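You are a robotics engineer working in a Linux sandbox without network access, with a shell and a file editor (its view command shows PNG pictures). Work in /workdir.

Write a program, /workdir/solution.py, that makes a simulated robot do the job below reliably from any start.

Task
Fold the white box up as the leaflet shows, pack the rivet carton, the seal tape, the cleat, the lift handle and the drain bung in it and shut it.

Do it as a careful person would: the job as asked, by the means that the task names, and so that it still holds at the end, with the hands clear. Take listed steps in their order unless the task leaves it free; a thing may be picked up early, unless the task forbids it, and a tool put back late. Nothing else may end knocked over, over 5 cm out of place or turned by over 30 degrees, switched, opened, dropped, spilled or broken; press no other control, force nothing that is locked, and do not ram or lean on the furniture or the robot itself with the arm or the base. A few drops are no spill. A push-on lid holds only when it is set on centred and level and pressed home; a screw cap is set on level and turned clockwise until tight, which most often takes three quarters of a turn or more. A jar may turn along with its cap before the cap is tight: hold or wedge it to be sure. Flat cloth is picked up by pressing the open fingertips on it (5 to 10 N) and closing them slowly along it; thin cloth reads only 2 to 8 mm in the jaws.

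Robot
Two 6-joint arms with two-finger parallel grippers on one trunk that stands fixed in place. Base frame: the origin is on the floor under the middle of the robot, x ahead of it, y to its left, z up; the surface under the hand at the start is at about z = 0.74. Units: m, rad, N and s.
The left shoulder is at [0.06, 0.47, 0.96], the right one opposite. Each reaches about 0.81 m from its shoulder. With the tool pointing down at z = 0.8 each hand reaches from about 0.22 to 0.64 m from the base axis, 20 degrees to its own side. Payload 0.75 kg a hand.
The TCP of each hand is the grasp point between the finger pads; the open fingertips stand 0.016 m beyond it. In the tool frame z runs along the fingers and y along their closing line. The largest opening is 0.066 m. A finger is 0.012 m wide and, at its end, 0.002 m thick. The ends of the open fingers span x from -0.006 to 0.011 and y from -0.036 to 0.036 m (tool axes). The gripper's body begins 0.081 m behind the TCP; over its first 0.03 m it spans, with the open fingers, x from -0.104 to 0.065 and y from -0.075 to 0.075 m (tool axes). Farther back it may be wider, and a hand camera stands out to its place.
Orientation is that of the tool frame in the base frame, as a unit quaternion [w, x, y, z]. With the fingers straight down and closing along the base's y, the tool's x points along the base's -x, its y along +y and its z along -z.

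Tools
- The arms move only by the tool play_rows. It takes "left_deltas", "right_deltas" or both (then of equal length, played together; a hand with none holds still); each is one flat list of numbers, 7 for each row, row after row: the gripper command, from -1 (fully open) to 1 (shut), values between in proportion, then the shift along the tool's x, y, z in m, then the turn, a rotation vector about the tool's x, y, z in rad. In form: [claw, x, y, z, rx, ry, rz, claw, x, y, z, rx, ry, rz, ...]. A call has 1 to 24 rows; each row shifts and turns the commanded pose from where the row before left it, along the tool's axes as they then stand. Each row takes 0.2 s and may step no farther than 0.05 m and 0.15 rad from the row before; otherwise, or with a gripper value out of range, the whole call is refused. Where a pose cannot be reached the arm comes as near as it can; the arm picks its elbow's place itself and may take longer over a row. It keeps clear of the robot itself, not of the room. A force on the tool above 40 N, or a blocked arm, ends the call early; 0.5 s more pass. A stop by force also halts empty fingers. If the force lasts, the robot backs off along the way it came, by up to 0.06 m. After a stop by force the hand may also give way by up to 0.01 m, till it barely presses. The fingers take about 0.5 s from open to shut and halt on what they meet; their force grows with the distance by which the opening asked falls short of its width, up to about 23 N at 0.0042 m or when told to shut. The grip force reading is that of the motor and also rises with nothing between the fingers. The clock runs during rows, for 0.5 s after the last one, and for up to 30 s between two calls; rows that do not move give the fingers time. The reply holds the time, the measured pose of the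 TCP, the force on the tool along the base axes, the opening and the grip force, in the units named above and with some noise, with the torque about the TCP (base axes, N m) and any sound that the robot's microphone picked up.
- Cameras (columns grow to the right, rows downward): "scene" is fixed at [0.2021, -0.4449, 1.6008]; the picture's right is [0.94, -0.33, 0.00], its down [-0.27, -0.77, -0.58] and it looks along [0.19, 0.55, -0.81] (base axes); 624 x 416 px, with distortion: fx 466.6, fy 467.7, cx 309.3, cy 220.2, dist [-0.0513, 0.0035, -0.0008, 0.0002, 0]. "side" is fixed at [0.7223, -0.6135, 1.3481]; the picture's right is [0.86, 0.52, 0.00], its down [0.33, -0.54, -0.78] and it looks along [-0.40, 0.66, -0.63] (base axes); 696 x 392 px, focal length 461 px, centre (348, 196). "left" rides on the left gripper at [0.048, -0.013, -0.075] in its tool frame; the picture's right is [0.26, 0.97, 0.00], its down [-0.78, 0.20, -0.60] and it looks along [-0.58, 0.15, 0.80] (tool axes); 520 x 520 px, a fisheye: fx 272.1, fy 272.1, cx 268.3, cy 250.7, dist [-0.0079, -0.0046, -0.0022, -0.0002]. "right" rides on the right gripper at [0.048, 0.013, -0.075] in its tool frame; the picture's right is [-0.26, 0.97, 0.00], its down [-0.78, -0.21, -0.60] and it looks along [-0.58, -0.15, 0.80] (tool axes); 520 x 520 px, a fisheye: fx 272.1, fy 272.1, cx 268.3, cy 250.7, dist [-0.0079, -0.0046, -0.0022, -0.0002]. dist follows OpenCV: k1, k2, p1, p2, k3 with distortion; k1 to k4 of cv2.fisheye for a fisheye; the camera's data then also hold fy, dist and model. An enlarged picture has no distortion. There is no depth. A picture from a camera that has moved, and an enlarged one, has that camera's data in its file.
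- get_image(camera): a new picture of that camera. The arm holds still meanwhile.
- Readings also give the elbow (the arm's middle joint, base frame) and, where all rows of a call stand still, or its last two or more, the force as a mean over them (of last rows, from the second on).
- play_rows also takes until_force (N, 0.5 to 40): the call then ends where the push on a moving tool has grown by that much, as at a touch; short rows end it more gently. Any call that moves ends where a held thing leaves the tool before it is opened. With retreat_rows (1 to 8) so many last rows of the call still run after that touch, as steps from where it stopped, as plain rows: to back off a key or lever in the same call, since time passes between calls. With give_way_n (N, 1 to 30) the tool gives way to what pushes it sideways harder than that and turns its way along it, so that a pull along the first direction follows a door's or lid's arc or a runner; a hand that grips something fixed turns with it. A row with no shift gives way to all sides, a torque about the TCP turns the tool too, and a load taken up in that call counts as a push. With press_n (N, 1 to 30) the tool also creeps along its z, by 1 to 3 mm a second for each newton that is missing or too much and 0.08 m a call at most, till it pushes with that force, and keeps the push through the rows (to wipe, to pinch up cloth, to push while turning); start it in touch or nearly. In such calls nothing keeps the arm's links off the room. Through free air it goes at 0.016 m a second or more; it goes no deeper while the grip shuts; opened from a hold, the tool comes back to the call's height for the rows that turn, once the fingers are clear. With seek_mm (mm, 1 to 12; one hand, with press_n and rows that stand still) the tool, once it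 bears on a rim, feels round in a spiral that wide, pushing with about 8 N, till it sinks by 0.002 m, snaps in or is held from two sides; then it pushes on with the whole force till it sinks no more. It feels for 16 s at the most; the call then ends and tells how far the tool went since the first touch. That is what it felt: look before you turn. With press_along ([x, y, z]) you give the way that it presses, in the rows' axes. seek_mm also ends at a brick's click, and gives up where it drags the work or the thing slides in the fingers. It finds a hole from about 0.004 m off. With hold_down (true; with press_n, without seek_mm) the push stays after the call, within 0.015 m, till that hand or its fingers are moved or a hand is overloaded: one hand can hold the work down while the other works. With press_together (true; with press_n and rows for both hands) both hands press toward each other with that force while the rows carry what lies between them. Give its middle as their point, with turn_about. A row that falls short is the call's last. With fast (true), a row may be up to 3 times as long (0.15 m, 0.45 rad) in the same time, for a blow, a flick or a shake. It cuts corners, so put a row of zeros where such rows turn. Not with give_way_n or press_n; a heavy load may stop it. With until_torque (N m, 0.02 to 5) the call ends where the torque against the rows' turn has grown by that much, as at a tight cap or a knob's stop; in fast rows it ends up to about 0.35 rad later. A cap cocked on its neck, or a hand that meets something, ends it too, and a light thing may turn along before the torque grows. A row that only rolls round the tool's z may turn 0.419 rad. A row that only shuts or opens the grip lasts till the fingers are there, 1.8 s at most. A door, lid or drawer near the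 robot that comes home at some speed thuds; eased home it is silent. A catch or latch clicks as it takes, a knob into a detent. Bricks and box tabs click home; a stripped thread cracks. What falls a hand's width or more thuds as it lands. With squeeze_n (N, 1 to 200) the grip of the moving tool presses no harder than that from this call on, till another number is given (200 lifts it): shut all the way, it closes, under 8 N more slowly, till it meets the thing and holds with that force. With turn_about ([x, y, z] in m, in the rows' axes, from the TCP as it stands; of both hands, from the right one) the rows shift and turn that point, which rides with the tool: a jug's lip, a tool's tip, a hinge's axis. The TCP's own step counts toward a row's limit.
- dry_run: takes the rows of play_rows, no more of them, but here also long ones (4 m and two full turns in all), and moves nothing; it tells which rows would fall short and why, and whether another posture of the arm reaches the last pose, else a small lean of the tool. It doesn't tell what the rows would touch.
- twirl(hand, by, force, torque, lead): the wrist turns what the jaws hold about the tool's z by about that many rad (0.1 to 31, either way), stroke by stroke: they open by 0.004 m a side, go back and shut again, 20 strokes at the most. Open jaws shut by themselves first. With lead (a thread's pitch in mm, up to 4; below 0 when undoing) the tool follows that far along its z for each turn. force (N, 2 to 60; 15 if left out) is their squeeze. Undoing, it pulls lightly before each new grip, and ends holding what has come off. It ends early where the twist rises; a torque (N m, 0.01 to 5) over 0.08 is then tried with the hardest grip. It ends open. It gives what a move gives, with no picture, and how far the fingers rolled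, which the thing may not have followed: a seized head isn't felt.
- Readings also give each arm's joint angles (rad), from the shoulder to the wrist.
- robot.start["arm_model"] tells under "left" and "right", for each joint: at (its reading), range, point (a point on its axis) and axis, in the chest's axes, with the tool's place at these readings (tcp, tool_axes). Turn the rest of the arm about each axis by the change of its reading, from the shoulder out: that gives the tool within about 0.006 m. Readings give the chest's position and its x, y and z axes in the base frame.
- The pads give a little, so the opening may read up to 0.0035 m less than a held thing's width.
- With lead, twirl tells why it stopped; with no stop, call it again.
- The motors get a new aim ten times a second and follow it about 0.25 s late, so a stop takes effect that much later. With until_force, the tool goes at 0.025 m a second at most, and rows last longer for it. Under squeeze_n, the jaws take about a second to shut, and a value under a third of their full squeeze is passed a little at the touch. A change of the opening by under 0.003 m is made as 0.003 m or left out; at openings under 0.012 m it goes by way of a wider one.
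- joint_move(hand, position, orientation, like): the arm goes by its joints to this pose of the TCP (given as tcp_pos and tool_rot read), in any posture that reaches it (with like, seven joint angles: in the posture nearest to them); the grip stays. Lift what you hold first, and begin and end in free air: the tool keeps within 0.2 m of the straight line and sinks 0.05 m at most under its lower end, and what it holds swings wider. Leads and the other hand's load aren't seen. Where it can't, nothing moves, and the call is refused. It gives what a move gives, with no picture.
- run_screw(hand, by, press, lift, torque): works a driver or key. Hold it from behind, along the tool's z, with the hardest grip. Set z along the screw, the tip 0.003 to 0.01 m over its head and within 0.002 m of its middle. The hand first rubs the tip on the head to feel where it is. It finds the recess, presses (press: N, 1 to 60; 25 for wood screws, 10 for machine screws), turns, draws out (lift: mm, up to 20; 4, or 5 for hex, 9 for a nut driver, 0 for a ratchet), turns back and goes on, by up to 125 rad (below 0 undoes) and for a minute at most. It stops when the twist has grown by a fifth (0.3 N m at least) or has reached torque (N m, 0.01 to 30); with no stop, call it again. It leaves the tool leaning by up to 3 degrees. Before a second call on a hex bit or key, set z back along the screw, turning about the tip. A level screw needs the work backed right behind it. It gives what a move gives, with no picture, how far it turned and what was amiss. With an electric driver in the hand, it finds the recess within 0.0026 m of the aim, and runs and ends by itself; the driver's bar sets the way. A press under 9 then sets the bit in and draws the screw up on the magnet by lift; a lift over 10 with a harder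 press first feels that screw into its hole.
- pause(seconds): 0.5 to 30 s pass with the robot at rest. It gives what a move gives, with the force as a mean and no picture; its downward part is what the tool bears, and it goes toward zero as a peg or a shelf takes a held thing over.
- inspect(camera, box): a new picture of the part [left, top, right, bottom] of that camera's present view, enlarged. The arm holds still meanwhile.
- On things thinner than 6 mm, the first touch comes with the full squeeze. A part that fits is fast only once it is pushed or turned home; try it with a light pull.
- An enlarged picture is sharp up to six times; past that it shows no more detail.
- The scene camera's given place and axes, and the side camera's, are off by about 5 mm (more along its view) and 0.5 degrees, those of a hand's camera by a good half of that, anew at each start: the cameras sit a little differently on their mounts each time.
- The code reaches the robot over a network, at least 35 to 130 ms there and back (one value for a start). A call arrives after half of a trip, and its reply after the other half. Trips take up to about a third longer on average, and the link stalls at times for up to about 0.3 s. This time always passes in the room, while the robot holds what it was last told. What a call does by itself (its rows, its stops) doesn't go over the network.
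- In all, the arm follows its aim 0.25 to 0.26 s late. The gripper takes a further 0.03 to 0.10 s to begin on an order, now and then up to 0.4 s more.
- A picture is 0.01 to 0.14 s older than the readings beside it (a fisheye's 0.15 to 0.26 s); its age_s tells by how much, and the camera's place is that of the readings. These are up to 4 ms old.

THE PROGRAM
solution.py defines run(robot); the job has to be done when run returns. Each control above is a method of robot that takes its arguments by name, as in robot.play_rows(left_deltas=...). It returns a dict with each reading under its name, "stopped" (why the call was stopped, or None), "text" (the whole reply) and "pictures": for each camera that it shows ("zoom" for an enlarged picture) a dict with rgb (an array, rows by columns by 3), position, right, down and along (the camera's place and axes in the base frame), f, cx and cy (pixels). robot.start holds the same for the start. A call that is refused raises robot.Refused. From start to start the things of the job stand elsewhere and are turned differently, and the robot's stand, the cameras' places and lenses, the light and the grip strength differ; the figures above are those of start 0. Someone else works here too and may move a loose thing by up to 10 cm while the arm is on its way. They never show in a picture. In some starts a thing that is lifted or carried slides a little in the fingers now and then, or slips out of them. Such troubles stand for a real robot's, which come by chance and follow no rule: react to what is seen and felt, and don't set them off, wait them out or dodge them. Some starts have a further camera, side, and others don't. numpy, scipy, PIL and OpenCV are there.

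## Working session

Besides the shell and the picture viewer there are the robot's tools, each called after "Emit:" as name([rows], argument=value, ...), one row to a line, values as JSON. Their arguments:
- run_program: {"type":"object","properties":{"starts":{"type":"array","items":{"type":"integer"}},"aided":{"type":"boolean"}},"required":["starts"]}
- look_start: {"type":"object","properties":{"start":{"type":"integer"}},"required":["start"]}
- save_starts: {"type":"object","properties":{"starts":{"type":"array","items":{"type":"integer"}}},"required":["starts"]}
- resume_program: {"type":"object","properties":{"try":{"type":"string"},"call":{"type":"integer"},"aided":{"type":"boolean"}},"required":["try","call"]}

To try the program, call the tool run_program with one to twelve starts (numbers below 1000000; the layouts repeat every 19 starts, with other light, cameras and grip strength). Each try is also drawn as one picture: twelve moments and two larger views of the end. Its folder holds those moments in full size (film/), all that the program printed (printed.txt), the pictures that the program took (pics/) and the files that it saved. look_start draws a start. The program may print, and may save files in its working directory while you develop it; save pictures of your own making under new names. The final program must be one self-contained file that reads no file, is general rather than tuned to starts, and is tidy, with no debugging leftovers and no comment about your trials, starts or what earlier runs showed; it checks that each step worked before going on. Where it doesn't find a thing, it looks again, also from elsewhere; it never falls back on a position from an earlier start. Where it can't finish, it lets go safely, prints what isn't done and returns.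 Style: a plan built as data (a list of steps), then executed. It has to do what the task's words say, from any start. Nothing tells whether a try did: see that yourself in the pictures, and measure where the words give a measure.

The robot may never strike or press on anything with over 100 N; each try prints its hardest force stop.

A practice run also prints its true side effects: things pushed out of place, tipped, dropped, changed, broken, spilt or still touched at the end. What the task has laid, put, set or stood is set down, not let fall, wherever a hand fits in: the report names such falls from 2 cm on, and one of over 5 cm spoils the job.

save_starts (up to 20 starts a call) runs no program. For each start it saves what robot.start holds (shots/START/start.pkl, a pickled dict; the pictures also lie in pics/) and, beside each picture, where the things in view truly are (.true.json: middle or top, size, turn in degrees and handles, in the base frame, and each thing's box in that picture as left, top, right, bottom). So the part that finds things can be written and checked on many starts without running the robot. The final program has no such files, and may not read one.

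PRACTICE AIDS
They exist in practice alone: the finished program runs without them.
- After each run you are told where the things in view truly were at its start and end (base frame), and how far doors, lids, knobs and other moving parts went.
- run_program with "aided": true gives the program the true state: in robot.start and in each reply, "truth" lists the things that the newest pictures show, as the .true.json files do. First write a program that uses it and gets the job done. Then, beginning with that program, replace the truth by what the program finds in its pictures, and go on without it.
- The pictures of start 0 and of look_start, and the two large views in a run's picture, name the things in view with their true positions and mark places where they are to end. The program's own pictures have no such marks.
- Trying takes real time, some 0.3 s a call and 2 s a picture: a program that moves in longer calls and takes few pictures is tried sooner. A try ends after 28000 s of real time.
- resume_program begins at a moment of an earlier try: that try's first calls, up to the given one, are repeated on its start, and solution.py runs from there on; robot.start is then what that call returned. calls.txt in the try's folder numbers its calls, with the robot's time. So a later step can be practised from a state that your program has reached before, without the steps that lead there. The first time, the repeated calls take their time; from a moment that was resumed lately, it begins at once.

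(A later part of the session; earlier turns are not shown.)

Emit:
run_program(starts=[427,407,409,411,412,413])

```text
start 427: the program ran to its end; ended at 552 s after 336 calls; force stops 1, the hardest at 42 N; side effects: none; picture: runs/154_start427/film.png
truly, at the start (base frame, m): white box middle [0.275, 0.279, 0.741], turned -27.0 degrees; rivet carton middle [0.364, -0.12, 0.75], turned 20.0 degrees; white box inside top [0.276, 0.28, 0.743], turned -27.0 degrees; seal tape middle [0.525, -0.033, 0.749], turned 166.0 degrees; cleat middle [0.623, 0.074, 0.749], turned -3.0 degrees; lift handle middle [0.476, 0.068, 0.75], turned 15.0 degrees; drain bung middle [0.353, 0.027, 0.75], turned 4.0 degrees; white box right back ear middle [0.433, 0.312, 0.741], turned to 0.0 degrees (shut 90.0, open 0.0); leaflet middle [0.635, 0.401, 0.873], turned -97.0 degrees; white box right lid wing middle [0.469, 0.405, 0.741], turned to 0.0 degrees (shut 90.0, open 0.0); white box right side middle [0.388, 0.222, 0.741], turned to 0.0 degrees (shut 90.0, open 0.0); white box back wall middle [0.321, 0.369, 0.741], turned to -0.0 degrees (shut 90.0, open 0.0); white box lid middle [0.364, 0.455, 0.741], turned to 0.0 degrees (shut 90.0, open 0.0); lamp rocker middle [0.32, -0.18, 0.759], turned -87.0 degrees; white box right front ear middle [0.342, 0.13, 0.741], turned to -0.0 degrees (shut 90.0, open 0.0); white box lid flap middle [0.405, 0.537, 0.741], turned to 0.0 degrees (shut 90.0, open 0.0)
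truly, at the end (base frame, m): white box middle [0.408, 0.245, 0.742], turned 6.0 degrees; rivet carton middle [0.364, -0.12, 0.75], turned 20.0 degrees; white box inside top [0.408, 0.247, 0.743], turned 6.0 degrees; seal tape middle [0.525, -0.033, 0.749], turned 166.0 degrees; cleat middle [0.623, 0.074, 0.749], turned -3.0 degrees; lift handle middle [0.497, 0.062, 0.75], turned 20.0 degrees; drain bung middle [0.353, 0.026, 0.75], turned -1.0 degrees; horn rocker middle [0.32, -0.348, 0.759], turned -92.0 degrees; lamp rocker middle [0.32, -0.292, 0.759], turned -88.0 degrees; white box left back ear middle [0.292, 0.333, 0.766], turned to -0.2 degrees (shut 90.0, open 0.0); main switch grip middle [0.405, -0.338, 0.756], turned -96.0 degrees; white box left lid wing middle [0.271, 0.431, 0.742], turned to 0.0 degrees (shut 90.0, open 0.0); lamp rocker middle [0.32, -0.236, 0.759], turned -94.0 degrees; power outlet barrel middle [0.405, -0.27, 0.76], turned -90.0 degrees; white box lid middle [0.386, 0.441, 0.741], turned to 0.0 degrees (shut 90.0, open 0.0); white box left side middle [0.303, 0.233, 0.766], turned to 79.2 degrees (shut 90.0, open 0.0)
truly, parts that move: white box right back ear turns from 90 (shut) to 0 (open) degrees: 0 at the start, -27.2 to 0 on the way, -9.9 at the end; white box right lid wing turns from 90 (shut) to 0 (open) degrees: 0 at the start, 0 to 0.1 on the way, 0.1 at the end; white box right side turns from 90 (shut) to 0 (open) degrees: 0 at the start, 0 to 147.8 on the way, 86 at the end; white box back wall turns from 90 (shut) to 0 (open) degrees: -0 at the start, -1 to 0.3 on the way, -0 at the end; white box lid turns from 90 (shut) to 0 (open) degrees: 0 at the start, 0 to 0 on the way, 0 at the end; white box right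 front ear turns from 90 (shut) to 0 (open) degrees: -0 at the start, -26.9 to -0 on the way, -9.7 at the end; white box lid flap turns from 90 (shut) to 0 (open) degrees: 0 at the start, 0 to 0 on the way, 0 at the end; white box left back ear turns from 90 (shut) to 0 (open) degrees: 0 at the start, -10.5 to 0.2 on the way, -0.2 at the end
Done: find the blank and the things
Done: fold the far side up
Could not fold the near side up: a hand could not reach.
Not done: fold the near side up; fold the near back ear in; fold the far back ear in; fold the far front ear in; fold the near front ear in; raise the front wall; roll the inner wall over; press the tabs home; lift the lid off the table; fold the far wing; crease the far wing; fold the near wing; crease the near wing; fold the flap; bring the tray near the things; pack the rivet carton; pack the seal tape; pack the cleat; pack the lift handle; pack the drain bung; shut the lid; take the hands away

start 407: the program ran to its end; ended at 923 s after 531 calls; force stops 0; side effects: none; picture: runs/154_start407/film.png
truly, at the start (base frame, m): white box middle [0.414, 0.066, 0.741], turned -7.0 degrees; rivet carton middle [0.511, -0.313, 0.75], turned 100.0 degrees; white box inside top [0.415, 0.068, 0.743], turned -7.0 degrees; seal tape middle [0.511, -0.202, 0.749], turned 89.0 degrees; cleat middle [0.635, -0.118, 0.749], turned 175.0 degrees; lift handle middle [0.582, -0.198, 0.75], turned 102.0 degrees; drain bung middle [0.419, -0.19, 0.75], turned 17.0 degrees; voltmeter middle [0.455, -0.395, 0.754], turned -86.0 degrees; lamp rocker middle [0.37, -0.38, 0.759], turned -87.0 degrees; cube relay middle [0.53, -0.405, 0.758], turned -85.0 degrees; lamp rocker middle [0.37, -0.436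, 0.759], turned -94.0 degrees; power outlet barrel middle [0.455, -0.47, 0.76], turned -90.0 degrees; white box left side middle [0.289, 0.081, 0.741], turned to 0.0 degrees (shut 90.0, open 0.0); cube relay middle [0.53, -0.471, 0.758], turned -93.0 degrees; white box left front ear middle [0.277, -0.021, 0.741], turned to -0.0 degrees (shut 90.0, open 0.0); lamp rocker middle [0.37, -0.492, 0.759], turned -88.0 degrees
truly, at the end (base frame, m): white box middle [0.361, 0.08, 0.741], turned -10.0 degrees; rivet carton middle [0.386, 0.072, 0.753], turned 80.0 degrees; white box inside top [0.361, 0.081, 0.743], turned -10.0 degrees; seal tape middle [0.338, 0.059, 0.752], turned 94.0 degrees; cleat middle [0.297, 0.09, 0.752], turned -99.0 degrees; lift handle middle [0.423, 0.065, 0.753], turned 80.0 degrees; drain bung middle [0.341, 0.112, 0.753], turned 81.0 degrees; lamp rocker middle [0.37, -0.38, 0.759], turned -87.0 degrees; lamp rocker middle [0.37, -0.436, 0.759], turned -94.0 degrees; lamp rocker middle [0.37, -0.492, 0.759], turned -88.0 degrees; horn rocker middle [0.37, -0.548, 0.759], turned -92.0 degrees; voltmeter middle [0.455, -0.395, 0.754], turned -86.0 degrees; power outlet barrel middle [0.455, -0.47, 0.76], turned -90.0 degrees; main switch grip middle [0.455, -0.538, 0.756], turned -96.0 degrees; cube relay middle [0.53, -0.405, 0.758], turned -85.0 degrees; cube relay middle [0.53, -0.471, 0.758], turned -93.0 degrees
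truly, parts that move: white box left side turns from 90 (shut) to 0 (open) degrees: 0 at the start, 0 to 147.4 on the way, 89.2 at the end; white box left front ear turns from 90 (shut) to 0 (open) degrees: -0 at the start, -25.4 to 154 on the way, 89.6 at the end; white box left lid wing turns from 90 (shut) to 0 (open) degrees: 0 at the start, 0 to 166 on the way, 94.4 at the end; white box lid flap turns from 90 (shut) to 0 (open) degrees: 0 at the start, -11.5 to 117.1 on the way, 85.5 at the end; white box back wall turns from 90 (shut) to 0 (open) degrees: -0 at the start, -1 to 90.5 on the way, 87.5 at the end; white box lid turns from 90 (shut) to 0 (open) degrees: 0 at the start, -6.5 to 94.2 on the way, 94.2 at the end; white box left back ear turns from 90 (shut) to 0 (open) degrees: 0 at the start, -25.6 to 154.4 on the way, 85.8 at the end; white box right back ear turns from 90 (shut) to 0 (open) degrees: 0 at the start, -26.6 to 154.4 on the way, 90.1 at the end
Done: find the blank and the things
Done: fold the far side up
Done: fold the near side up
Done: fold the near back ear in
Done: fold the far back ear in
Done: fold the far front ear in
Done: fold the near front ear in
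Done: raise the front wall
Done: roll the inner wall over
Done: press the tabs home
Done: lift the lid off the table
Done: fold the far wing
Done: crease the far wing
Done: fold the near wing
Done: crease the near wing
Done: fold the flap
Done: bring the tray near the things
Done: pack the rivet carton
Done: pack the seal tape
Done: pack the cleat
Done: pack the lift handle
Done: pack the drain bung
Done: shut the lid
Done: take the hands away

start 409: the program ran to its end; ended at 1044 s after 584 calls; force stops 0; side effects: none; picture: runs/154_start409/film.png
truly, at the start (base frame, m): white box middle [0.361, 0.203, 0.741], turned 33.0 degrees; rivet carton middle [0.633, -0.125, 0.75], turned 114.0 degrees; white box inside top [0.36, 0.205, 0.743], turned 33.0 degrees; seal tape middle [0.407, -0.084, 0.749], turned -85.0 degrees; cleat middle [0.513, -0.008, 0.749], turned 67.0 degrees; lift handle middle [0.262, -0.1, 0.75], turned -104.0 degrees; drain bung middle [0.391, -0.158, 0.75], turned -30.0 degrees; white box front wall middle [0.416, 0.118, 0.741], turned to -0.0 degrees (shut 90.0, open 0.0); white box wall top middle [0.431, 0.095, 0.741], turned to -0.0 degrees (shut 90.0, open 0.0); white box inner wall middle [0.445, 0.072, 0.741], turned to -0.0 degrees (shut 90.0, open 0.0); white box right side middle [0.467, 0.272, 0.741], turned to 0.0 degrees (shut 90.0, open 0.0); white box left side middle [0.255, 0.135, 0.741], turned to 0.0 degrees (shut 90.0, open 0.0); white box back wall middle [0.306, 0.288, 0.741], turned to -0.0 degrees (shut 90.0, open 0.0); white box right front ear middle [0.522, 0.185, 0.741], turned to -0.0 degrees (shut 90.0, open 0.0); white box left front ear middle [0.31, 0.049, 0.741], turned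 to -0.0 degrees (shut 90.0, open 0.0); white box right back ear middle [0.412, 0.356, 0.741], turned to 0.0 degrees (shut 90.0, open 0.0)
truly, at the end (base frame, m): white box middle [0.34, 0.093, 0.741], turned -11.0 degrees; rivet carton middle [0.37, 0.087, 0.753], turned 79.0 degrees; white box inside top [0.341, 0.095, 0.743], turned -11.0 degrees; seal tape middle [0.314, 0.073, 0.752], turned -67.0 degrees; cleat middle [0.279, 0.107, 0.752], turned 80.0 degrees; lift handle middle [0.408, 0.083, 0.753], turned 79.0 degrees; drain bung middle [0.326, 0.126, 0.753], turned 79.0 degrees; lamp rocker middle [0.37, -0.386, 0.759], turned -94.0 degrees; lamp rocker middle [0.37, -0.442, 0.759], turned -88.0 degrees; lamp rocker middle [0.37, -0.33, 0.759], turned -87.0 degrees; horn rocker middle [0.37, -0.498, 0.759], turned -92.0 degrees; power outlet barrel middle [0.455, -0.42, 0.76], turned -90.0 degrees; voltmeter middle [0.455, -0.345, 0.754], turned -86.0 degrees; main switch grip middle [0.455, -0.488, 0.756], turned -96.0 degrees; cube relay middle [0.53, -0.421, 0.758], turned -93.0 degrees; white box left back ear middle [0.282, 0.18, 0.766], turned to 89.4 degrees (shut 90.0, open 0.0)
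truly, parts that move: white box front wall turns from 90 (shut) to 0 (open) degrees: -0 at the start, -2.9 to 90.5 on the way, 89.4 at the end; white box wall top turns from 90 (shut) to 0 (open) degrees: -0 at the start, -0.1 to 97.5 on the way, 89.9 at the end; white box inner wall turns from 90 (shut) to 0 (open) degrees: -0 at the start, -0 to 109.1 on the way, 89.2 at the end; white box right side turns from 90 (shut) to 0 (open) degrees: 0 at the start, 0 to 149.4 on the way, 89.8 at the end; white box left side turns from 90 (shut) to 0 (open) degrees: 0 at the start, 0 to 151.3 on the way, 89.8 at the end; white box back wall turns from 90 (shut) to 0 (open) degrees: -0 at the start, -1 to 90.5 on the way, 87.5 at the end; white box right front ear turns from 90 (shut) to 0 (open) degrees: -0 at the start, -31.2 to 153.5 on the way, 89.6 at the end; white box left front ear turns from 90 (shut) to 0 (open) degrees: -0 at the start, -37.9 to 153.4 on the way, 89.6 at the end
Done: find the blank and the things
Done: fold the far side up
Done: fold the near side up
Done: fold the near back ear in
Done: fold the far back ear in
Done: fold the far front ear in
Done: fold the near front ear in
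Done: raise the front wall
Done: roll the inner wall over
Done: press the tabs home
Done: lift the lid off the table
Done: fold the far wing
Done: crease the far wing
Done: fold the near wing
Done: crease the near wing (attempt 2)
Done: fold the flap
Done: bring the tray near the things
Done: pack the rivet carton
Done: pack the seal tape
Done: pack the cleat
Done: pack the lift handle
Done: pack the drain bung
Done: shut the lid (attempt 2)
Done: take the hands away

start 411: the program ran to its end; ended at 891 s after 502 calls; force stops 0; side effects: none; picture: runs/154_start411/film.png
truly, at the start (base frame, m): white box middle [0.414, 0.212, 0.741], turned 1.0 degrees; rivet carton middle [0.304, -0.219, 0.75], turned -29.0 degrees; white box inside top [0.414, 0.214, 0.743], turned 1.0 degrees; seal tape middle [0.539, -0.081, 0.749], turned -146.0 degrees; cleat middle [0.554, -0.271, 0.749], turned 38.0 degrees; lift handle middle [0.353, -0.049, 0.75], turned 119.0 degrees; drain bung middle [0.443, -0.11, 0.75], turned -19.0 degrees; white box left front ear middle [0.29, 0.107, 0.741], turned to -0.0 degrees (shut 90.0, open 0.0); white box left side middle [0.288, 0.21, 0.741], turned to 0.0 degrees (shut 90.0, open 0.0); white box front wall middle [0.416, 0.111, 0.741], turned to -0.0 degrees (shut 90.0, open 0.0); white box wall top middle [0.417, 0.083, 0.741], turned to -0.0 degrees (shut 90.0, open 0.0); white box inner wall middle [0.418, 0.056, 0.741], turned to -0.0 degrees (shut 90.0, open 0.0); white box left back ear middle [0.286, 0.311, 0.741], turned to 0.0 degrees (shut 90.0, open 0.0); white box back wall middle [0.412, 0.314, 0.741], turned to -0.0 degrees (shut 90.0, open 0.0); white box right front ear middle [0.542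, 0.113, 0.741], turned to -0.0 degrees (shut 90.0, open 0.0); horn rocker middle [0.37, -0.498, 0.759], turned -92.0 degrees
truly, at the end (base frame, m): white box middle [0.339, 0.101, 0.741], turned -11.0 degrees; rivet carton middle [0.369, 0.095, 0.753], turned -101.0 degrees; white box inside top [0.339, 0.103, 0.743], turned -11.0 degrees; cleat middle [0.277, 0.111, 0.752], turned -102.0 degrees; lamp rocker middle [0.37, -0.386, 0.759], turned -94.0 degrees; lamp rocker middle [0.37, -0.442, 0.759], turned -88.0 degrees; lamp rocker middle [0.37, -0.33, 0.759], turned -87.0 degrees; horn rocker middle [0.37, -0.498, 0.759], turned -92.0 degrees; power outlet barrel middle [0.455, -0.42, 0.76], turned -90.0 degrees; voltmeter middle [0.455, -0.345, 0.754], turned -86.0 degrees; main switch grip middle [0.455, -0.488, 0.756], turned -96.0 degrees; white box left back ear middle [0.279, 0.188, 0.766], turned to 89.4 degrees (shut 90.0, open 0.0); cube relay middle [0.53, -0.421, 0.758], turned -93.0 degrees; cube relay middle [0.53, -0.355, 0.758], turned -85.0 degrees; white box back wall middle [0.353, 0.178, 0.766], turned to 87.5 degrees (shut 90.0, open 0.0); white box left lid wing middle [0.245, 0.124, 0.77], turned to 93.4 degrees (shut 90.0, open 0.0)
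truly, parts that move: white box left front ear turns from 90 (shut) to 0 (open) degrees: -0 at the start, -23.5 to 154.8 on the way, 89.6 at the end; white box left side turns from 90 (shut) to 0 (open) degrees: 0 at the start, 0 to 146.7 on the way, 89.5 at the end; white box front wall turns from 90 (shut) to 0 (open) degrees: -0 at the start, -1 to 91.2 on the way, 89.4 at the end; white box wall top turns from 90 (shut) to 0 (open) degrees: -0 at the start, -0.1 to 97.5 on the way, 89.2 at the end; white box inner wall turns from 90 (shut) to 0 (open) degrees: -0 at the start, -0 to 110.4 on the way, 89.9 at the end; white box left back ear turns from 90 (shut) to 0 (open) degrees: 0 at the start, -23.7 to 155.5 on the way, 89.4 at the end; white box back wall turns from 90 (shut) to 0 (open) degrees: -0 at the start, -1.1 to 90.5 on the way, 87.5 at the end; white box right front ear turns from 90 (shut) to 0 (open) degrees: -0 at the start, -24.3 to 152.6 on the way, 89.6 at the end
Done: find the blank and the things
Done: fold the far side up
Done: fold the near side up
Done: fold the near back ear in
Done: fold the far back ear in
Done: fold the far front ear in
Done: fold the near front ear in
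Done: raise the front wall
Done: roll the inner wall over
Done: press the tabs home
Done: lift the lid off the table
Done: fold the far wing
Done: crease the far wing
Done: fold the near wing
Done: crease the near wing
Done: fold the flap
Done: bring the tray near the things
Done: pack the rivet carton
Done: pack the seal tape
Done: pack the cleat
Done: pack the lift handle
Done: pack the drain bung
Done: shut the lid
Done: take the hands away

start 412: the program ran to its end; ended at 925 s after 543 calls; force stops 0; side effects: none; picture: runs/154_start412/film.png
truly, at the start (base frame, m): white box middle [0.35, 0.149, 0.741], turned -11.0 degrees; rivet carton middle [0.335, -0.312, 0.75], turned -141.0 degrees; white box inside top [0.35, 0.15, 0.743], turned -11.0 degrees; seal tape middle [0.479, -0.23, 0.749], turned 99.0 degrees; cleat middle [0.541, -0.03, 0.749], turned -68.0 degrees; lift handle middle [0.427, -0.1, 0.75], turned 81.0 degrees; drain bung middle [0.326, -0.186, 0.75], turned -30.0 degrees; white box front wall middle [0.331, 0.049, 0.741], turned to -0.0 degrees (shut 90.0, open 0.0); white box wall top middle [0.326, 0.022, 0.741], turned to -0.0 degrees (shut 90.0, open 0.0); white box inner wall middle [0.321, -0.005, 0.741], turned to -0.0 degrees (shut 90.0, open 0.0); cube relay middle [0.48, -0.405, 0.758], turned -85.0 degrees; voltmeter middle [0.405, -0.395, 0.754], turned -86.0 degrees; white box right front ear middle [0.454, 0.025, 0.741], turned to -0.0 degrees (shut 90.0, open 0.0); white box right side middle [0.474, 0.125, 0.741], turned to 0.0 degrees (shut 90.0, open 0.0); white box left front ear middle [0.207, 0.072, 0.741], turned to -0.0 degrees (shut 90.0, open 0.0); cube relay middle [0.48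, -0.471, 0.758], turned -93.0 degrees
truly, at the end (base frame, m): white box middle [0.333, 0.065, 0.741], turned 1.0 degrees; rivet carton middle [0.362, 0.069, 0.753], turned 92.0 degrees; white box inside top [0.333, 0.067, 0.743], turned 1.0 degrees; seal tape middle [0.312, 0.04, 0.752], turned 13.0 degrees; cleat middle [0.267, 0.063, 0.752], turned -89.0 degrees; lift handle middle [0.399, 0.065, 0.753], turned -89.0 degrees; drain bung middle [0.309, 0.097, 0.753], turned 91.0 degrees; lamp rocker middle [0.32, -0.38, 0.759], turned -87.0 degrees; lamp rocker middle [0.32, -0.436, 0.759], turned -94.0 degrees; lamp rocker middle [0.32, -0.492, 0.759], turned -88.0 degrees; voltmeter middle [0.405, -0.395, 0.754], turned -86.0 degrees; power outlet barrel middle [0.405, -0.47, 0.76], turned -90.0 degrees; horn rocker middle [0.32, -0.548, 0.759], turned -92.0 degrees; main switch grip middle [0.405, -0.538, 0.756], turned -96.0 degrees; cube relay middle [0.48, -0.405, 0.758], turned -85.0 degrees; cube relay middle [0.48, -0.471, 0.758], turned -93.0 degrees
truly, parts that move: white box front wall turns from 90 (shut) to 0 (open) degrees: -0 at the start, -1.5 to 90.9 on the way, 89.4 at the end; white box wall top turns from 90 (shut) to 0 (open) degrees: -0 at the start, -0.1 to 97.5 on the way, 86.3 at the end; white box inner wall turns from 90 (shut) to 0 (open) degrees: -0 at the start, -0 to 109.1 on the way, 92.8 at the end; white box right front ear turns from 90 (shut) to 0 (open) degrees: -0 at the start, -28.3 to 152.7 on the way, 89.6 at the end; white box right side turns from 90 (shut) to 0 (open) degrees: 0 at the start, 0 to 148.6 on the way, 89.9 at the end; white box left front ear turns from 90 (shut) to 0 (open) degrees: -0 at the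 start, -22.8 to 152.9 on the way, 89.6 at the end; white box left lid wing turns from 90 (shut) to 0 (open) degrees: 0 at the start, 0 to 164.2 on the way, 93.1 at the end; white box back wall turns from 90 (shut) to 0 (open) degrees: -0 at the start, -1 to 90.5 on the way, 87.5 at the end
Done: find the blank and the things
Done: fold the far side up
Done: fold the near side up
Done: fold the near back ear in
Done: fold the far back ear in
Done: fold the far front ear in
Done: fold the near front ear in
Done: raise the front wall
Done: roll the inner wall over
Done: press the tabs home
Done: lift the lid off the table
Done: fold the far wing
Done: crease the far wing
Done: fold the near wing
Done: crease the near wing
Done: fold the flap
Done: bring the tray near the things
Done: pack the rivet carton
Done: pack the seal tape
Done: pack the cleat
Done: pack the lift handle
Done: pack the drain bung
Done: shut the lid
Done: take the hands away

start 413: the program ran to its end; ended at 1007 s after 579 calls; force stops 0; side effects: none; picture: runs/154_start413/film.png
truly, at the start (base frame, m): white box middle [0.423, 0.274, 0.741], turned -19.0 degrees; rivet carton middle [0.64, 0.09, 0.75], turned 65.0 degrees; white box inside top [0.423, 0.276, 0.743], turned -19.0 degrees; seal tape middle [0.5, 0.009, 0.749], turned 42.0 degrees; cleat middle [0.401, -0.061, 0.749], turned -170.0 degrees; lift handle middle [0.431, -0.177, 0.75], turned 175.0 degrees; drain bung middle [0.539, -0.12, 0.75], turned -26.0 degrees; white box front wall middle [0.39, 0.178, 0.741], turned to -0.0 degrees (shut 90.0, open 0.0); white box wall top middle [0.382, 0.152, 0.741], turned to -0.0 degrees (shut 90.0, open 0.0); white box inner wall middle [0.373,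 0.126, 0.741], turned to -0.0 degrees (shut 90.0, open 0.0); white box left front ear middle [0.271, 0.218, 0.741], turned to -0.0 degrees (shut 90.0, open 0.0); lamp rocker middle [0.42, -0.23, 0.759], turned -87.0 degrees; white box left side middle [0.303, 0.315, 0.741], turned to 0.0 degrees (shut 90.0, open 0.0); white box right front ear middle [0.51, 0.137, 0.741], turned to -0.0 degrees (shut 90.0, open 0.0); lamp rocker middle [0.42, -0.286, 0.759], turned -94.0 degrees; white box right side middle [0.542, 0.234, 0.741], turned to 0.0 degrees (shut 90.0, open 0.0)
truly, at the end (base frame, m): white box middle [0.347, 0.099, 0.741], turned -12.0 degrees; rivet carton middle [0.373, 0.098, 0.753], turned 79.0 degrees; white box inside top [0.347, 0.1, 0.743], turned -12.0 degrees; seal tape middle [0.316, 0.074, 0.752], turned 70.0 degrees; drain bung middle [0.329, 0.134, 0.753], turned 78.0 degrees; horn rocker middle [0.42, -0.398, 0.759], turned -92.0 degrees; lamp rocker middle [0.42, -0.342, 0.759], turned -88.0 degrees; lamp rocker middle [0.42, -0.286, 0.759], turned -94.0 degrees; lamp rocker middle [0.42, -0.23, 0.759], turned -87.0 degrees; white box left back ear middle [0.289, 0.186, 0.766], turned to 89.4 degrees (shut 90.0, open 0.0); main switch grip middle [0.505, -0.388, 0.756], turned -96.0 degrees; power outlet barrel middle [0.505, -0.32, 0.76], turned -90.0 degrees; white box back wall middle [0.363, 0.175, 0.766], turned to 87.5 degrees (shut 90.0, open 0.0); voltmeter middle [0.505, -0.245, 0.754], turned -86.0 degrees; white box left lid wing middle [0.254, 0.123, 0.77], turned to 93.8 degrees (shut 90.0, open 0.0); white box left side middle [0.247, 0.12, 0.766], turned to 89.8 degrees (shut 90.0, open 0.0)
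truly, parts that move: white box front wall turns from 90 (shut) to 0 (open) degrees: -0 at the start, -1.6 to 90.8 on the way, 89.4 at the end; white box wall top turns from 90 (shut) to 0 (open) degrees: -0 at the start, -0.3 to 97.3 on the way, 87.2 at the end; white box inner wall turns from 90 (shut) to 0 (open) degrees: -0 at the start, -0 to 109.5 on the way, 91.9 at the end; white box left front ear turns from 90 (shut) to 0 (open) degrees: -0 at the start, -28.2 to 154.1 on the way, 89.6 at the end; white box left side turns from 90 (shut) to 0 (open) degrees: 0 at the start, 0 to 148.6 on the way, 89.8 at the end; white box right front ear turns from 90 (shut) to 0 (open) degrees: -0 at the start, -22.9 to 153.7 on the way, 89.6 at the end; white box right side turns from 90 (shut) to 0 (open) degrees: 0 at the start, 0 to 146.4 on the way, 89.7 at the end; white box left back ear turns from 90 (shut) to 0 (open) degrees: 0 at the start, -28.4 to 154.4 on the way, 89.4 at the end
Done: find the blank and the things
Done: fold the far side up
Done: fold the near side up
Done: fold the near back ear in
Done: fold the far back ear in
Done: fold the far front ear in
Done: fold the near front ear in
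Done: raise the front wall
Done: roll the inner wall over
Done: press the tabs home
Done: lift the lid off the table
Done: fold the far wing
Done: crease the far wing
Done: fold the near wing
Done: crease the near wing
Done: fold the flap
Done: bring the tray near the things
Done: pack the rivet carton
Done: pack the seal tape
Done: pack the cleat
Done: pack the lift handle
Done: pack the drain bung
Done: shut the lid
Done: take the hands away
```

```bash
cd /workdir; ls runs/154_start427; ls runs/154_start427/pics/*.png | xargs -n1 basename | tr '\n' ' '; echo; sed -n 60,340p runs/154_start427/calls.txt | cut -c1-110 | grep -v "play_rows *$" | head -30; grep -n -i "stop" runs/154_start427/calls.txt | cut -c1-200 | head
```

```text
calls.txt
film
film.png
pics
printed.txt
solution.py
000_left.png 000_right.png 000_scene.png 000_side.png 002_scene.png 003_side.png 005_left.png 008_left.png 011_left.png 013_left.png 016_left.png 020_left.png 023_left.png 025_left.png 029_right.png 032_right.png 034_right.png 037_right.png 041_right.png 043_right.png 047_right.png 050_right.png 052_right.png 065_zoom.png 066_right.png 067_left.png 068_zoom.png 078_zoom.png 079_right.png 080_left.png 081_zoom.png 093_zoom.png 094_right.png 095_left.png 096_zoom.png 108_zoom.png 109_right.png 110_left.png 111_zoom.png 120_zoom.png 121_right.png 122_left.png 123_zoom.png 135_zoom.png 136_right.png 137_left.png 138_zoom.png 149_zoom.png 150_right.png 151_left.png 152_zoom.png 156_zoom.png 157_left.png 158_zoom.png 175_zoom.png 176_left.png 177_zoom.png 189_zoom.png 190_right.png 191_left.png 192_zoom.png 210_zoom.png 211_left.png 212_zoom.png 221_zoom.png 222_left.png 223_zoom.png 227_zoom.png 228_left.png 229_zoom.png 245_zoom.png 246_left.png 247_zoom.png 256_zoom.png 257_left.png 258_zoom.png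 261_zoom.png 262_left.png 263_zoom.png 279_left.png 281_right.png 282_zoom.png 283_right.png 284_left.png 285_zoom.png 288_zoom.png 289_left.png 290_zoom.png 306_zoom.png 307_left.png 308_zoom.png 321_left.png 323_right.png 324_zoom.png 325_right.png 326_left.png 327_zoom.png 340_zoom.png 341_left.png 342_zoom.png 349_left.png 351_right.png 352_zoom.png 353_right.png 354_left.png 355_zoom.png 365_left.png 367_right.png 368_zoom.png 369_right.png 370_left.png 371_zoom.png 
62 121.8 s inspect
63 121.9 s get_image
64 122.0 s get_image
65 122.0 s inspect
75 137.7 s inspect
76 137.8 s get_image
77 137.9 s get_image
78 138.0 s inspect
88 152.4 s inspect
89 152.5 s get_image
90 152.6 s get_image
91 152.6 s inspect
99 165.0 s inspect
100 165.1 s get_image
101 165.2 s get_image
102 165.3 s inspect
112 179.5 s inspect
113 179.6 s get_image
114 179.7 s get_image
115 179.7 s inspect
125 193.3 s inspect
126 193.4 s get_image
127 193.5 s get_image
128 193.6 s inspect
131 202.9 s inspect
132 203.0 s get_image
133 203.1 s inspect
148 227.4 s inspect
149 227.5 s get_image
150 227.6 s inspect
```

View /workdir/runs/154_start427/film.png

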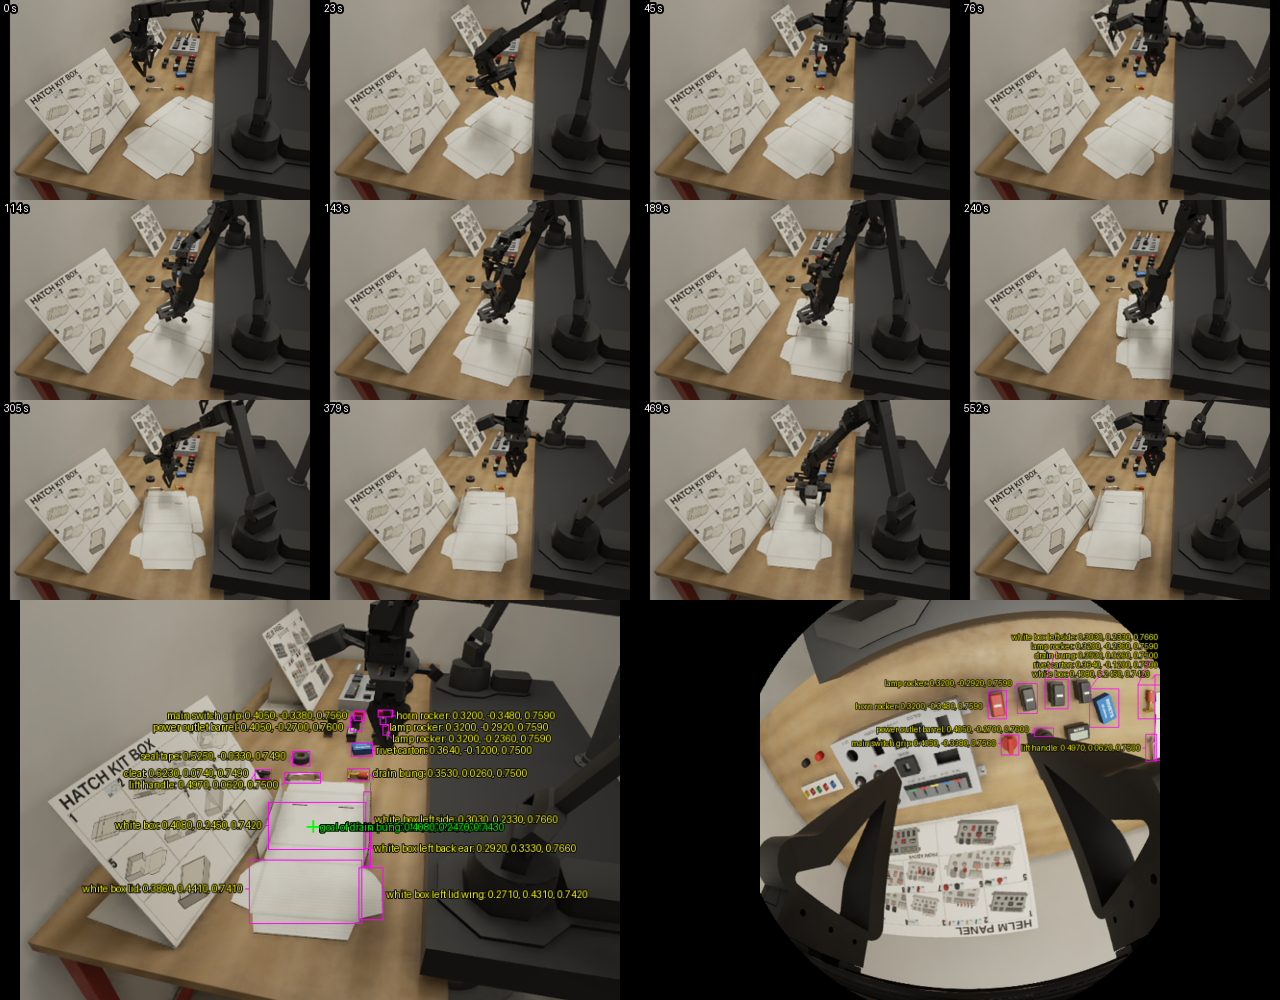

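```bash
cd /workdir; sed -n 272,440p dev/job.py; cat dev/tail.py
```

```text
        self.make_room(lambda box: [{"left": [side_span(box, s, 60, a) for a in (0, 25, 46)]}, side_hands(box, s)],
                       rising=SIDES[s])
        self.go_alone("left", side_span(self.box, s, 60).but(UP * 0.017))
        self.watch("left")
        rig.move(left=side_span(self.box, s, 60).but(UP * 0.007))
        rig.settle("left", tries=3)
        for gap, squeeze, force, angles in ((60, 200, 3, [0]), (50, 200, 3, [0, 0]), (50, 200, 22, [0]), (36, 7, 22, [0, 0]),
                                            (36, 7, 25 + 3 * s, [12]), (36, 13, 25 + 3 * s, [13, 20, 27, 34, 41])):
            rig.move(speed=0.04, squeeze=squeeze, left=[side_span(self.box, s, gap, a, force) for a in angles])
            show(f"span {angles[-1]} {rig.reply['left_gripper_force']}", "left")
        rig.move(rest=1, left=[side_span(self.box, s, 46, 28, 5), side_span(self.box, s, 58, 24)])

    def raise_side(self, s):
        """Push the side over, well past upright, so that it springs back to upright."""
        rig, name, start = self.rig, SIDES[s], min(self.box[SIDES[s]], 80)
        self.make_room(lambda box: [side_hands(box, s)], rising=name)
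        self.go("left", side_push(self.box, s, start, 12), 0.04)
        self.hold(front_pins(self.box)[0])
        rig.move(speed=0.07, left=[side_push(self.box, s, start, 12)]
                 + [side_push(self.box, s, a) for a in np.linspace(start, 155, 10)])
        for angle in range(159, 176, 4):
            u, _, z = self.local("left")
            if np.degrees(np.arctan2(z - 3.3, abs(u) - 68.5)) < 147:
                rig.move(rest=2, left=side_push(self.box, s, angle))
        rig.wait(2)
        show("over", "left"), peek()
        rig.move(speed=0.08, left=[side_push(self.box, s, a, 4) for a in (125, 105, 86)] + [side_push(self.box, s, 70, 10)])
        self.box[name] = 87
        self.lift("left", by=0.07)
        self.watch("left", loose={name: (10, 120), ear_name(s, -1): (-50, 10), ear_name(s, 1): (-50, 10)})
        require(self.box[name] > 80, "the side does not stay up")

    def fold_ear(self, s, end):
        rig, name = self.rig, ear_name(s, end)

        def hands(box):
            path = ear_turn(box, s, end, np.linspace(box[name], 155, 10))
            return rig.roomiest({"left": [path[0].but(gap=0.036)] + path, "right": goal} for goal in front_pins(box))

        if self.box[name] < 75:
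            self.make_room(lambda box: [hands(box)])
            self.hold(hands(self.box)["right"])
            opened, *path = hands(self.box)["left"]
            self.go("left", opened, 0.035)
            self.take("left", path[0], 0.036)
            rig.move(speed=0.07, rest=12, left=path)
            rig.move(speed=0.07, left=ear_turn(self.box, s, end, (140, 120, 105, 90)))
            self.box[name] = 88
            self.let_go("left", 0.025, 0.07)
            self.watch("left", loose={name: (-30, 120)})
        require(self.box[name] > 70, "the ear does not stay in")

    def raise_front(self):
        """Lift the box by a side, get a finger under the front wall, press the floor down and push the wall up."""
        rig = self.rig
        if self.box["front"] < 40:
            self.make_room(lambda box: [{"left": side_grip(box, 1), "right": wall_lift(box, 25, 64, -17)},
                                        {"left": floor_pin(box), "right": [wall_lift(box, a) for a in (25, 60, 100)]}])
            side = side_grip(self.box, 1)
            self.park("right")
            self.go("left", backed(side, 0.05, 0.034))
            self.take("left", side, 0.034)
            self.go("right", wall_lift(self.box, 25, 64, -17))
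            rig.move(left=side.but(UP * 0.06))
            rig.move(right=[wall_lift(self.box, 25, 30, -17), wall_lift(self.box, 25)])
            rig.move(left=side.but(UP * 0.02))
            self.let_go("left", 0.03, 0.05)
            self.press(left=floor_pin(self.box))
            self.box = self.box.copy({"front": 16, "top": 8, "inner": 6})
            self.watch("left", shift=0.03, loose={"front": (0, 40)})
            require(self.box["front"] > 8, "the finger is not under the front wall")
            rig.move(speed=0.06, rest=18, right=[wall_lift(self.box, a) for a in range(30, 101, 10)])
            rig.move(right=[wall_lift(self.box, a) for a in range(90, 20, -15)] + [wall_lift(self.box, 25, 50, 15)])
            self.box = self.box.copy({"front": 52, "top": 0, "inner": 0})
            self.lift("left", by=0.08)
            self.watch("left", loose={"front": (0, 90)})
        require(self.box["front"] > 38, "the front wall does not stay up")

    def roll_front(self):
        """Lead the inner wall over the top and pinch the double wall shut."""
        rig = self.rig
        if self.box["front"] < 80:
            self.make_room(lambda box: [{"left": floor_pin(box), "right": roll_path(box)[:1] + roll_path(box)[1::5]},
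                                        {"right": [wall_pinch(box, 5, 15, 30), wall_pinch(box, -12, 35, 36)]}])
            self.press(left=floor_pin(self.box))
            self.go("right", roll_path(self.box)[0])
            self.watch("left")
            rig.move(speed=0.05, right=roll_path(self.box))
            self.box = self.box.copy({"front": 52, "top": 56, "inner": 36})
            rig.move(right=rig.goal["right"].but(push=(0, 0, 0)))
            rig.settle("right", 0.002, (0, 0, 1), 2)
            show("rolled", "right"), peek(0, -60, 0.13)
            self.lift("left", by=0.1)
            self.park("left")
            rig.move(right=wall_pinch(self.box, 5, 15, 32).but(0.005 * UP))
            self.pinch_front()
        require(self.box["front"] > 80, "the front wall sprang back")
        self.box = self.box.copy(ROLLED)

    def pinch_front(self):
        """Shut the jaws on the double wall and ease off while bearing down, so that the tabs find their slots."""
        rig = self.rig
        rig.move(right=wall_pinch(self.box, -12, 35, 34))
        rig.settle("right", 0.003, tries=2)
        show("tilted", "right"), peek(0, -60, 0.13)
        rig.move(rest=5, right=wall_pinch(self.box, -12, 35, 0))
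        show("shut", "right"), peek(0, -60, 0.13)
        require(rig.gap("right") < 0.016, "the double wall did not shut")
        rocking = [wall_pinch(self.box, tilt, 35, 0).but(push=-8 * UP) for tilt in (-3, -1, -1, -3, -5, -7, -8, -7, -5)]
        rig.move(rest=2, right=rocking[-1])
        for squeeze in (12, 8, 5, 3):
            rig.move(rest=6, squeeze=squeeze, right=rocking[-1])
            if rig.reply["right_gripper_force"] > squeeze + 4:
                rig.move(rest=3, squeeze=squeeze, right=rocking)
                print("    rocked", squeeze, rig.reply["right_gripper_force"])
        self.box = self.box.copy(ROLLED)
        self.let_go("right", 0.04, 0.09)
        self.watch("right", shift=0.02, loose={"front": (30, 95)})

    def lock_front(self):
        """Press the wall's top till both tabs have clicked, and then press it level."""
        def press_ridge(u, force):
            self.park("right")
            self.press(**self.rig.roomiest({"left": ridge_press(self.box, u, tilt, force)} for tilt in (4, 12, 20)))
            show("ridge", "left"), peek(0, -60, 0.13)

        self.roll_front()
        for press in ((0, 9), (-55, 14), (50, 14), (0, 24)):
            if self.rig.clicks < 2:
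                press_ridge(*press)
        if self.rig.clicks < 2:
            self.go_alone("right", wall_pinch(self.box, -12, 35, 34).but(0.07 * UP))
            self.pinch_front()
            press_ridge(0, 14)
        require(self.rig.clicks >= 2, "the tabs did not click")
        press_ridge(0, 19)
        self.box.lock()
        self.park("left")

    def stand_lid(self):
        """Tip the tray so that the flap comes off the table, and lift the lid by it till the back wall's crease gives."""
        rig = self.rig

        def paths(box):
            flap = flap_turn(pitched(box, 19), [(0, 0, 0)])[0]
            return [{"right": [wall_grip(box), wall_grip(pitched(box, 22))], "left": [backed(flap, 0.04, 0.064), flap]},
                    {"right": wall_grip(box), "left": flap_turn(box, [(35, 0, 0), (60, 7, 0), (90, 14, 0)])}]

        if self.box["back"] < 28:
            self.make_room(paths, rising="back")
            self.hold_tray()
            flat, back = self.box, self.box["back"]
            rig.move(rest=1, right=[wall_grip(pitched(flat, a)).but(push=-3 * UP) for a in (7, 15, 22)])
            self.box = pitched(flat, 20)
            self.go("left", backed(flap_turn(self.box, [(back, 0, 0)])[0], 0.04, 0.064))
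            self.watch("left", loose={"back": (back - 12, back + 12)})
            self.take("left", flap_turn(self.box, [self.box.lid_angles])[0], 0.064)
            steps = [(pitched(self.box, 19 - 19 * k), (35 * k, 0, 0)) for k in (0.33, 0.66, 1)]
            rig.move(right=[wall_grip(box).but(push=-4 * UP) for box, _ in steps],
                     left=[flap_turn(box, [angles])[0] for box, angles in steps])
            self.box = pitched(self.box, 0)
            rig.move(rest=12, left=flap_turn(self.box, np.linspace((35, 0, 0), (90, 14, 0), 6)))
            rig.move(left=flap_turn(self.box, np.linspace((90, 14, 0), (45, 0, 0), 5)))
            self.box["back"] = 40
            self.let_go("left", 0.05)
            self.watch("left", loose={"back": (0, 80)})
        require(self.box["back"] > 26, "the lid does not stay off the table")

    def fold_wing(self, s):
ATTEMPTS = 5


def carry_out(job, step, args, creases):
    """Do a step; after trouble stand back, see how the box lies and try again. Gives the last trouble, if it never worked."""
    trouble = None
    for attempt in range(ATTEMPTS):
        job.attempt = attempt
        try:
            if attempt:
                job.stand_back()
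                if job.box:
                    job.find_box(creases)
            step(job, *args)
            return None
        except (Trouble, job.rig.robot.Refused, ValueError) as error:
            trouble = error
    return trouble


def run(robot):
    job = Job(robot)
    for k, (what, *how) in enumerate(PLAN):
        trouble = carry_out(job, *how)
        if trouble:
            with contextlib.suppress(Trouble, robot.Refused):
                job.stand_back()
            print(f"Could not {what}: {trouble}.")
            print("Not done:", "; ".join(entry[0] for entry in PLAN[k:]))
            return
        print("Done:", what + (f" (attempt {job.attempt + 1})" if job.attempt else ""))
```

```bash
cd /workdir; P=runs/154_start427/pics; python3 dev/mont.py 4 330 $P/{210,221,227,245,256,261,282,288,306,324,340,352}_zoom.png; sed -n 180,336p runs/154_start427/calls.txt | awk '{printf "%s:%s:%s ", $1,$2,substr($4,1,1)}'; head -3 runs/154_start427/calls.txt
```

```text
180:282.5:i 181:282.6:g 182:282.7:i 183:289.1:p 184:290.7:p 185:292.0:p 186:292.8:p 187:294.4:p 188:296.2:p 189:298.8:p 190:298.9:i 191:299.0:g 192:299.1:i 193:305.0:p 194:310.2:p 195:310.2:i 196:310.3:g 197:310.4:i 198:311.8:p 199:312.8:p 200:313.5:p 201:314.3:p 202:315.1:p 203:315.9:p 204:316.7:p 205:317.5:p 206:318.3:p 207:319.2:p 208:322.2:p 209:324.6:p 210:330.0:p 211:332.4:p 212:332.4:i 213:332.5:g 214:332.6:i 215:336.9:p 216:338.3:p 217:339.1:p 218:339.8:p 219:341.2:p 220:343.0:p 221:345.6:p 222:345.7:i 223:345.8:g 224:345.9:i 225:351.8:p 226:357.0:p 227:357.1:i 228:357.2:g 229:357.3:i 230:358.2:p 231:359.0:p 232:359.8:p 233:360.6:p 234:361.4:p 235:362.5:p 236:363.9:p 237:369.7:p 238:370.7:p 239:372.2:p 240:374.4:p 241:379.4:p 242:381.8:p 243:381.9:g 244:385.7:p 245:385.8:g 246:385.9:i 247:386.0:g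 248:386.0:g 249:386.1:i 250:392.8:p 251:396.2:p 252:396.2:i 253:396.3:g 254:396.4:i 255:397.7:p 256:398.7:p 257:399.5:p 258:400.3:p 259:401.1:p 260:401.9:p 261:402.6:p 262:403.6:p 263:404.4:p 264:405.9:p 265:408.9:p 266:410.7:p 267:416.1:p 268:418.5:p 269:418.6:i 270:418.7:g 271:418.8:i 272:421.5:p 273:426.8:p 274:427.6:p 275:428.3:p 276:429.5:p 277:431.7:p 278:433.9:p 279:439.3:p 280:444.1:p 281:446.5:p 282:446.6:g 283:450.4:p 284:450.5:g 285:450.6:i 286:450.7:g 287:450.8:g 288:450.8:i 289:458.8:p 290:460.2:p 291:462.6:p 292:463.4:p 293:464.1:p 294:465.3:p 295:468.5:p 296:469.7:p 297:472.3:p 298:473.9:p 299:475.6:p 300:475.7:i 301:475.8:g 302:475.9:i 303:478.7:p 304:481.3:p 305:486.3:p 306:491.1:p 307:493.5:p 308:493.6:g 309:497.4:p 310:497.4:g 311:497.5:i 312:497.6:g 313:497.7:g 314:497.8:i 315:505.6:p 316:506.8:p 317:512.0:p 318:514.4:p 319:515.1:p 320:516.5:p 321:521.7:p 322:524.1:p 323:524.1:g 324:528.0:p 325:528.0:g 326:528.1:i 327:528.2:g 328:528.3:g 329:528.4:i 330:536.1:p 331:537.1:p 332:542.3:p 333:544.7:p 334:545.7:p 335:547.0:p 336:552.2:p 1 2.6 s play_rows
2 2.7 s get_image
3 2.8 s get_image
```

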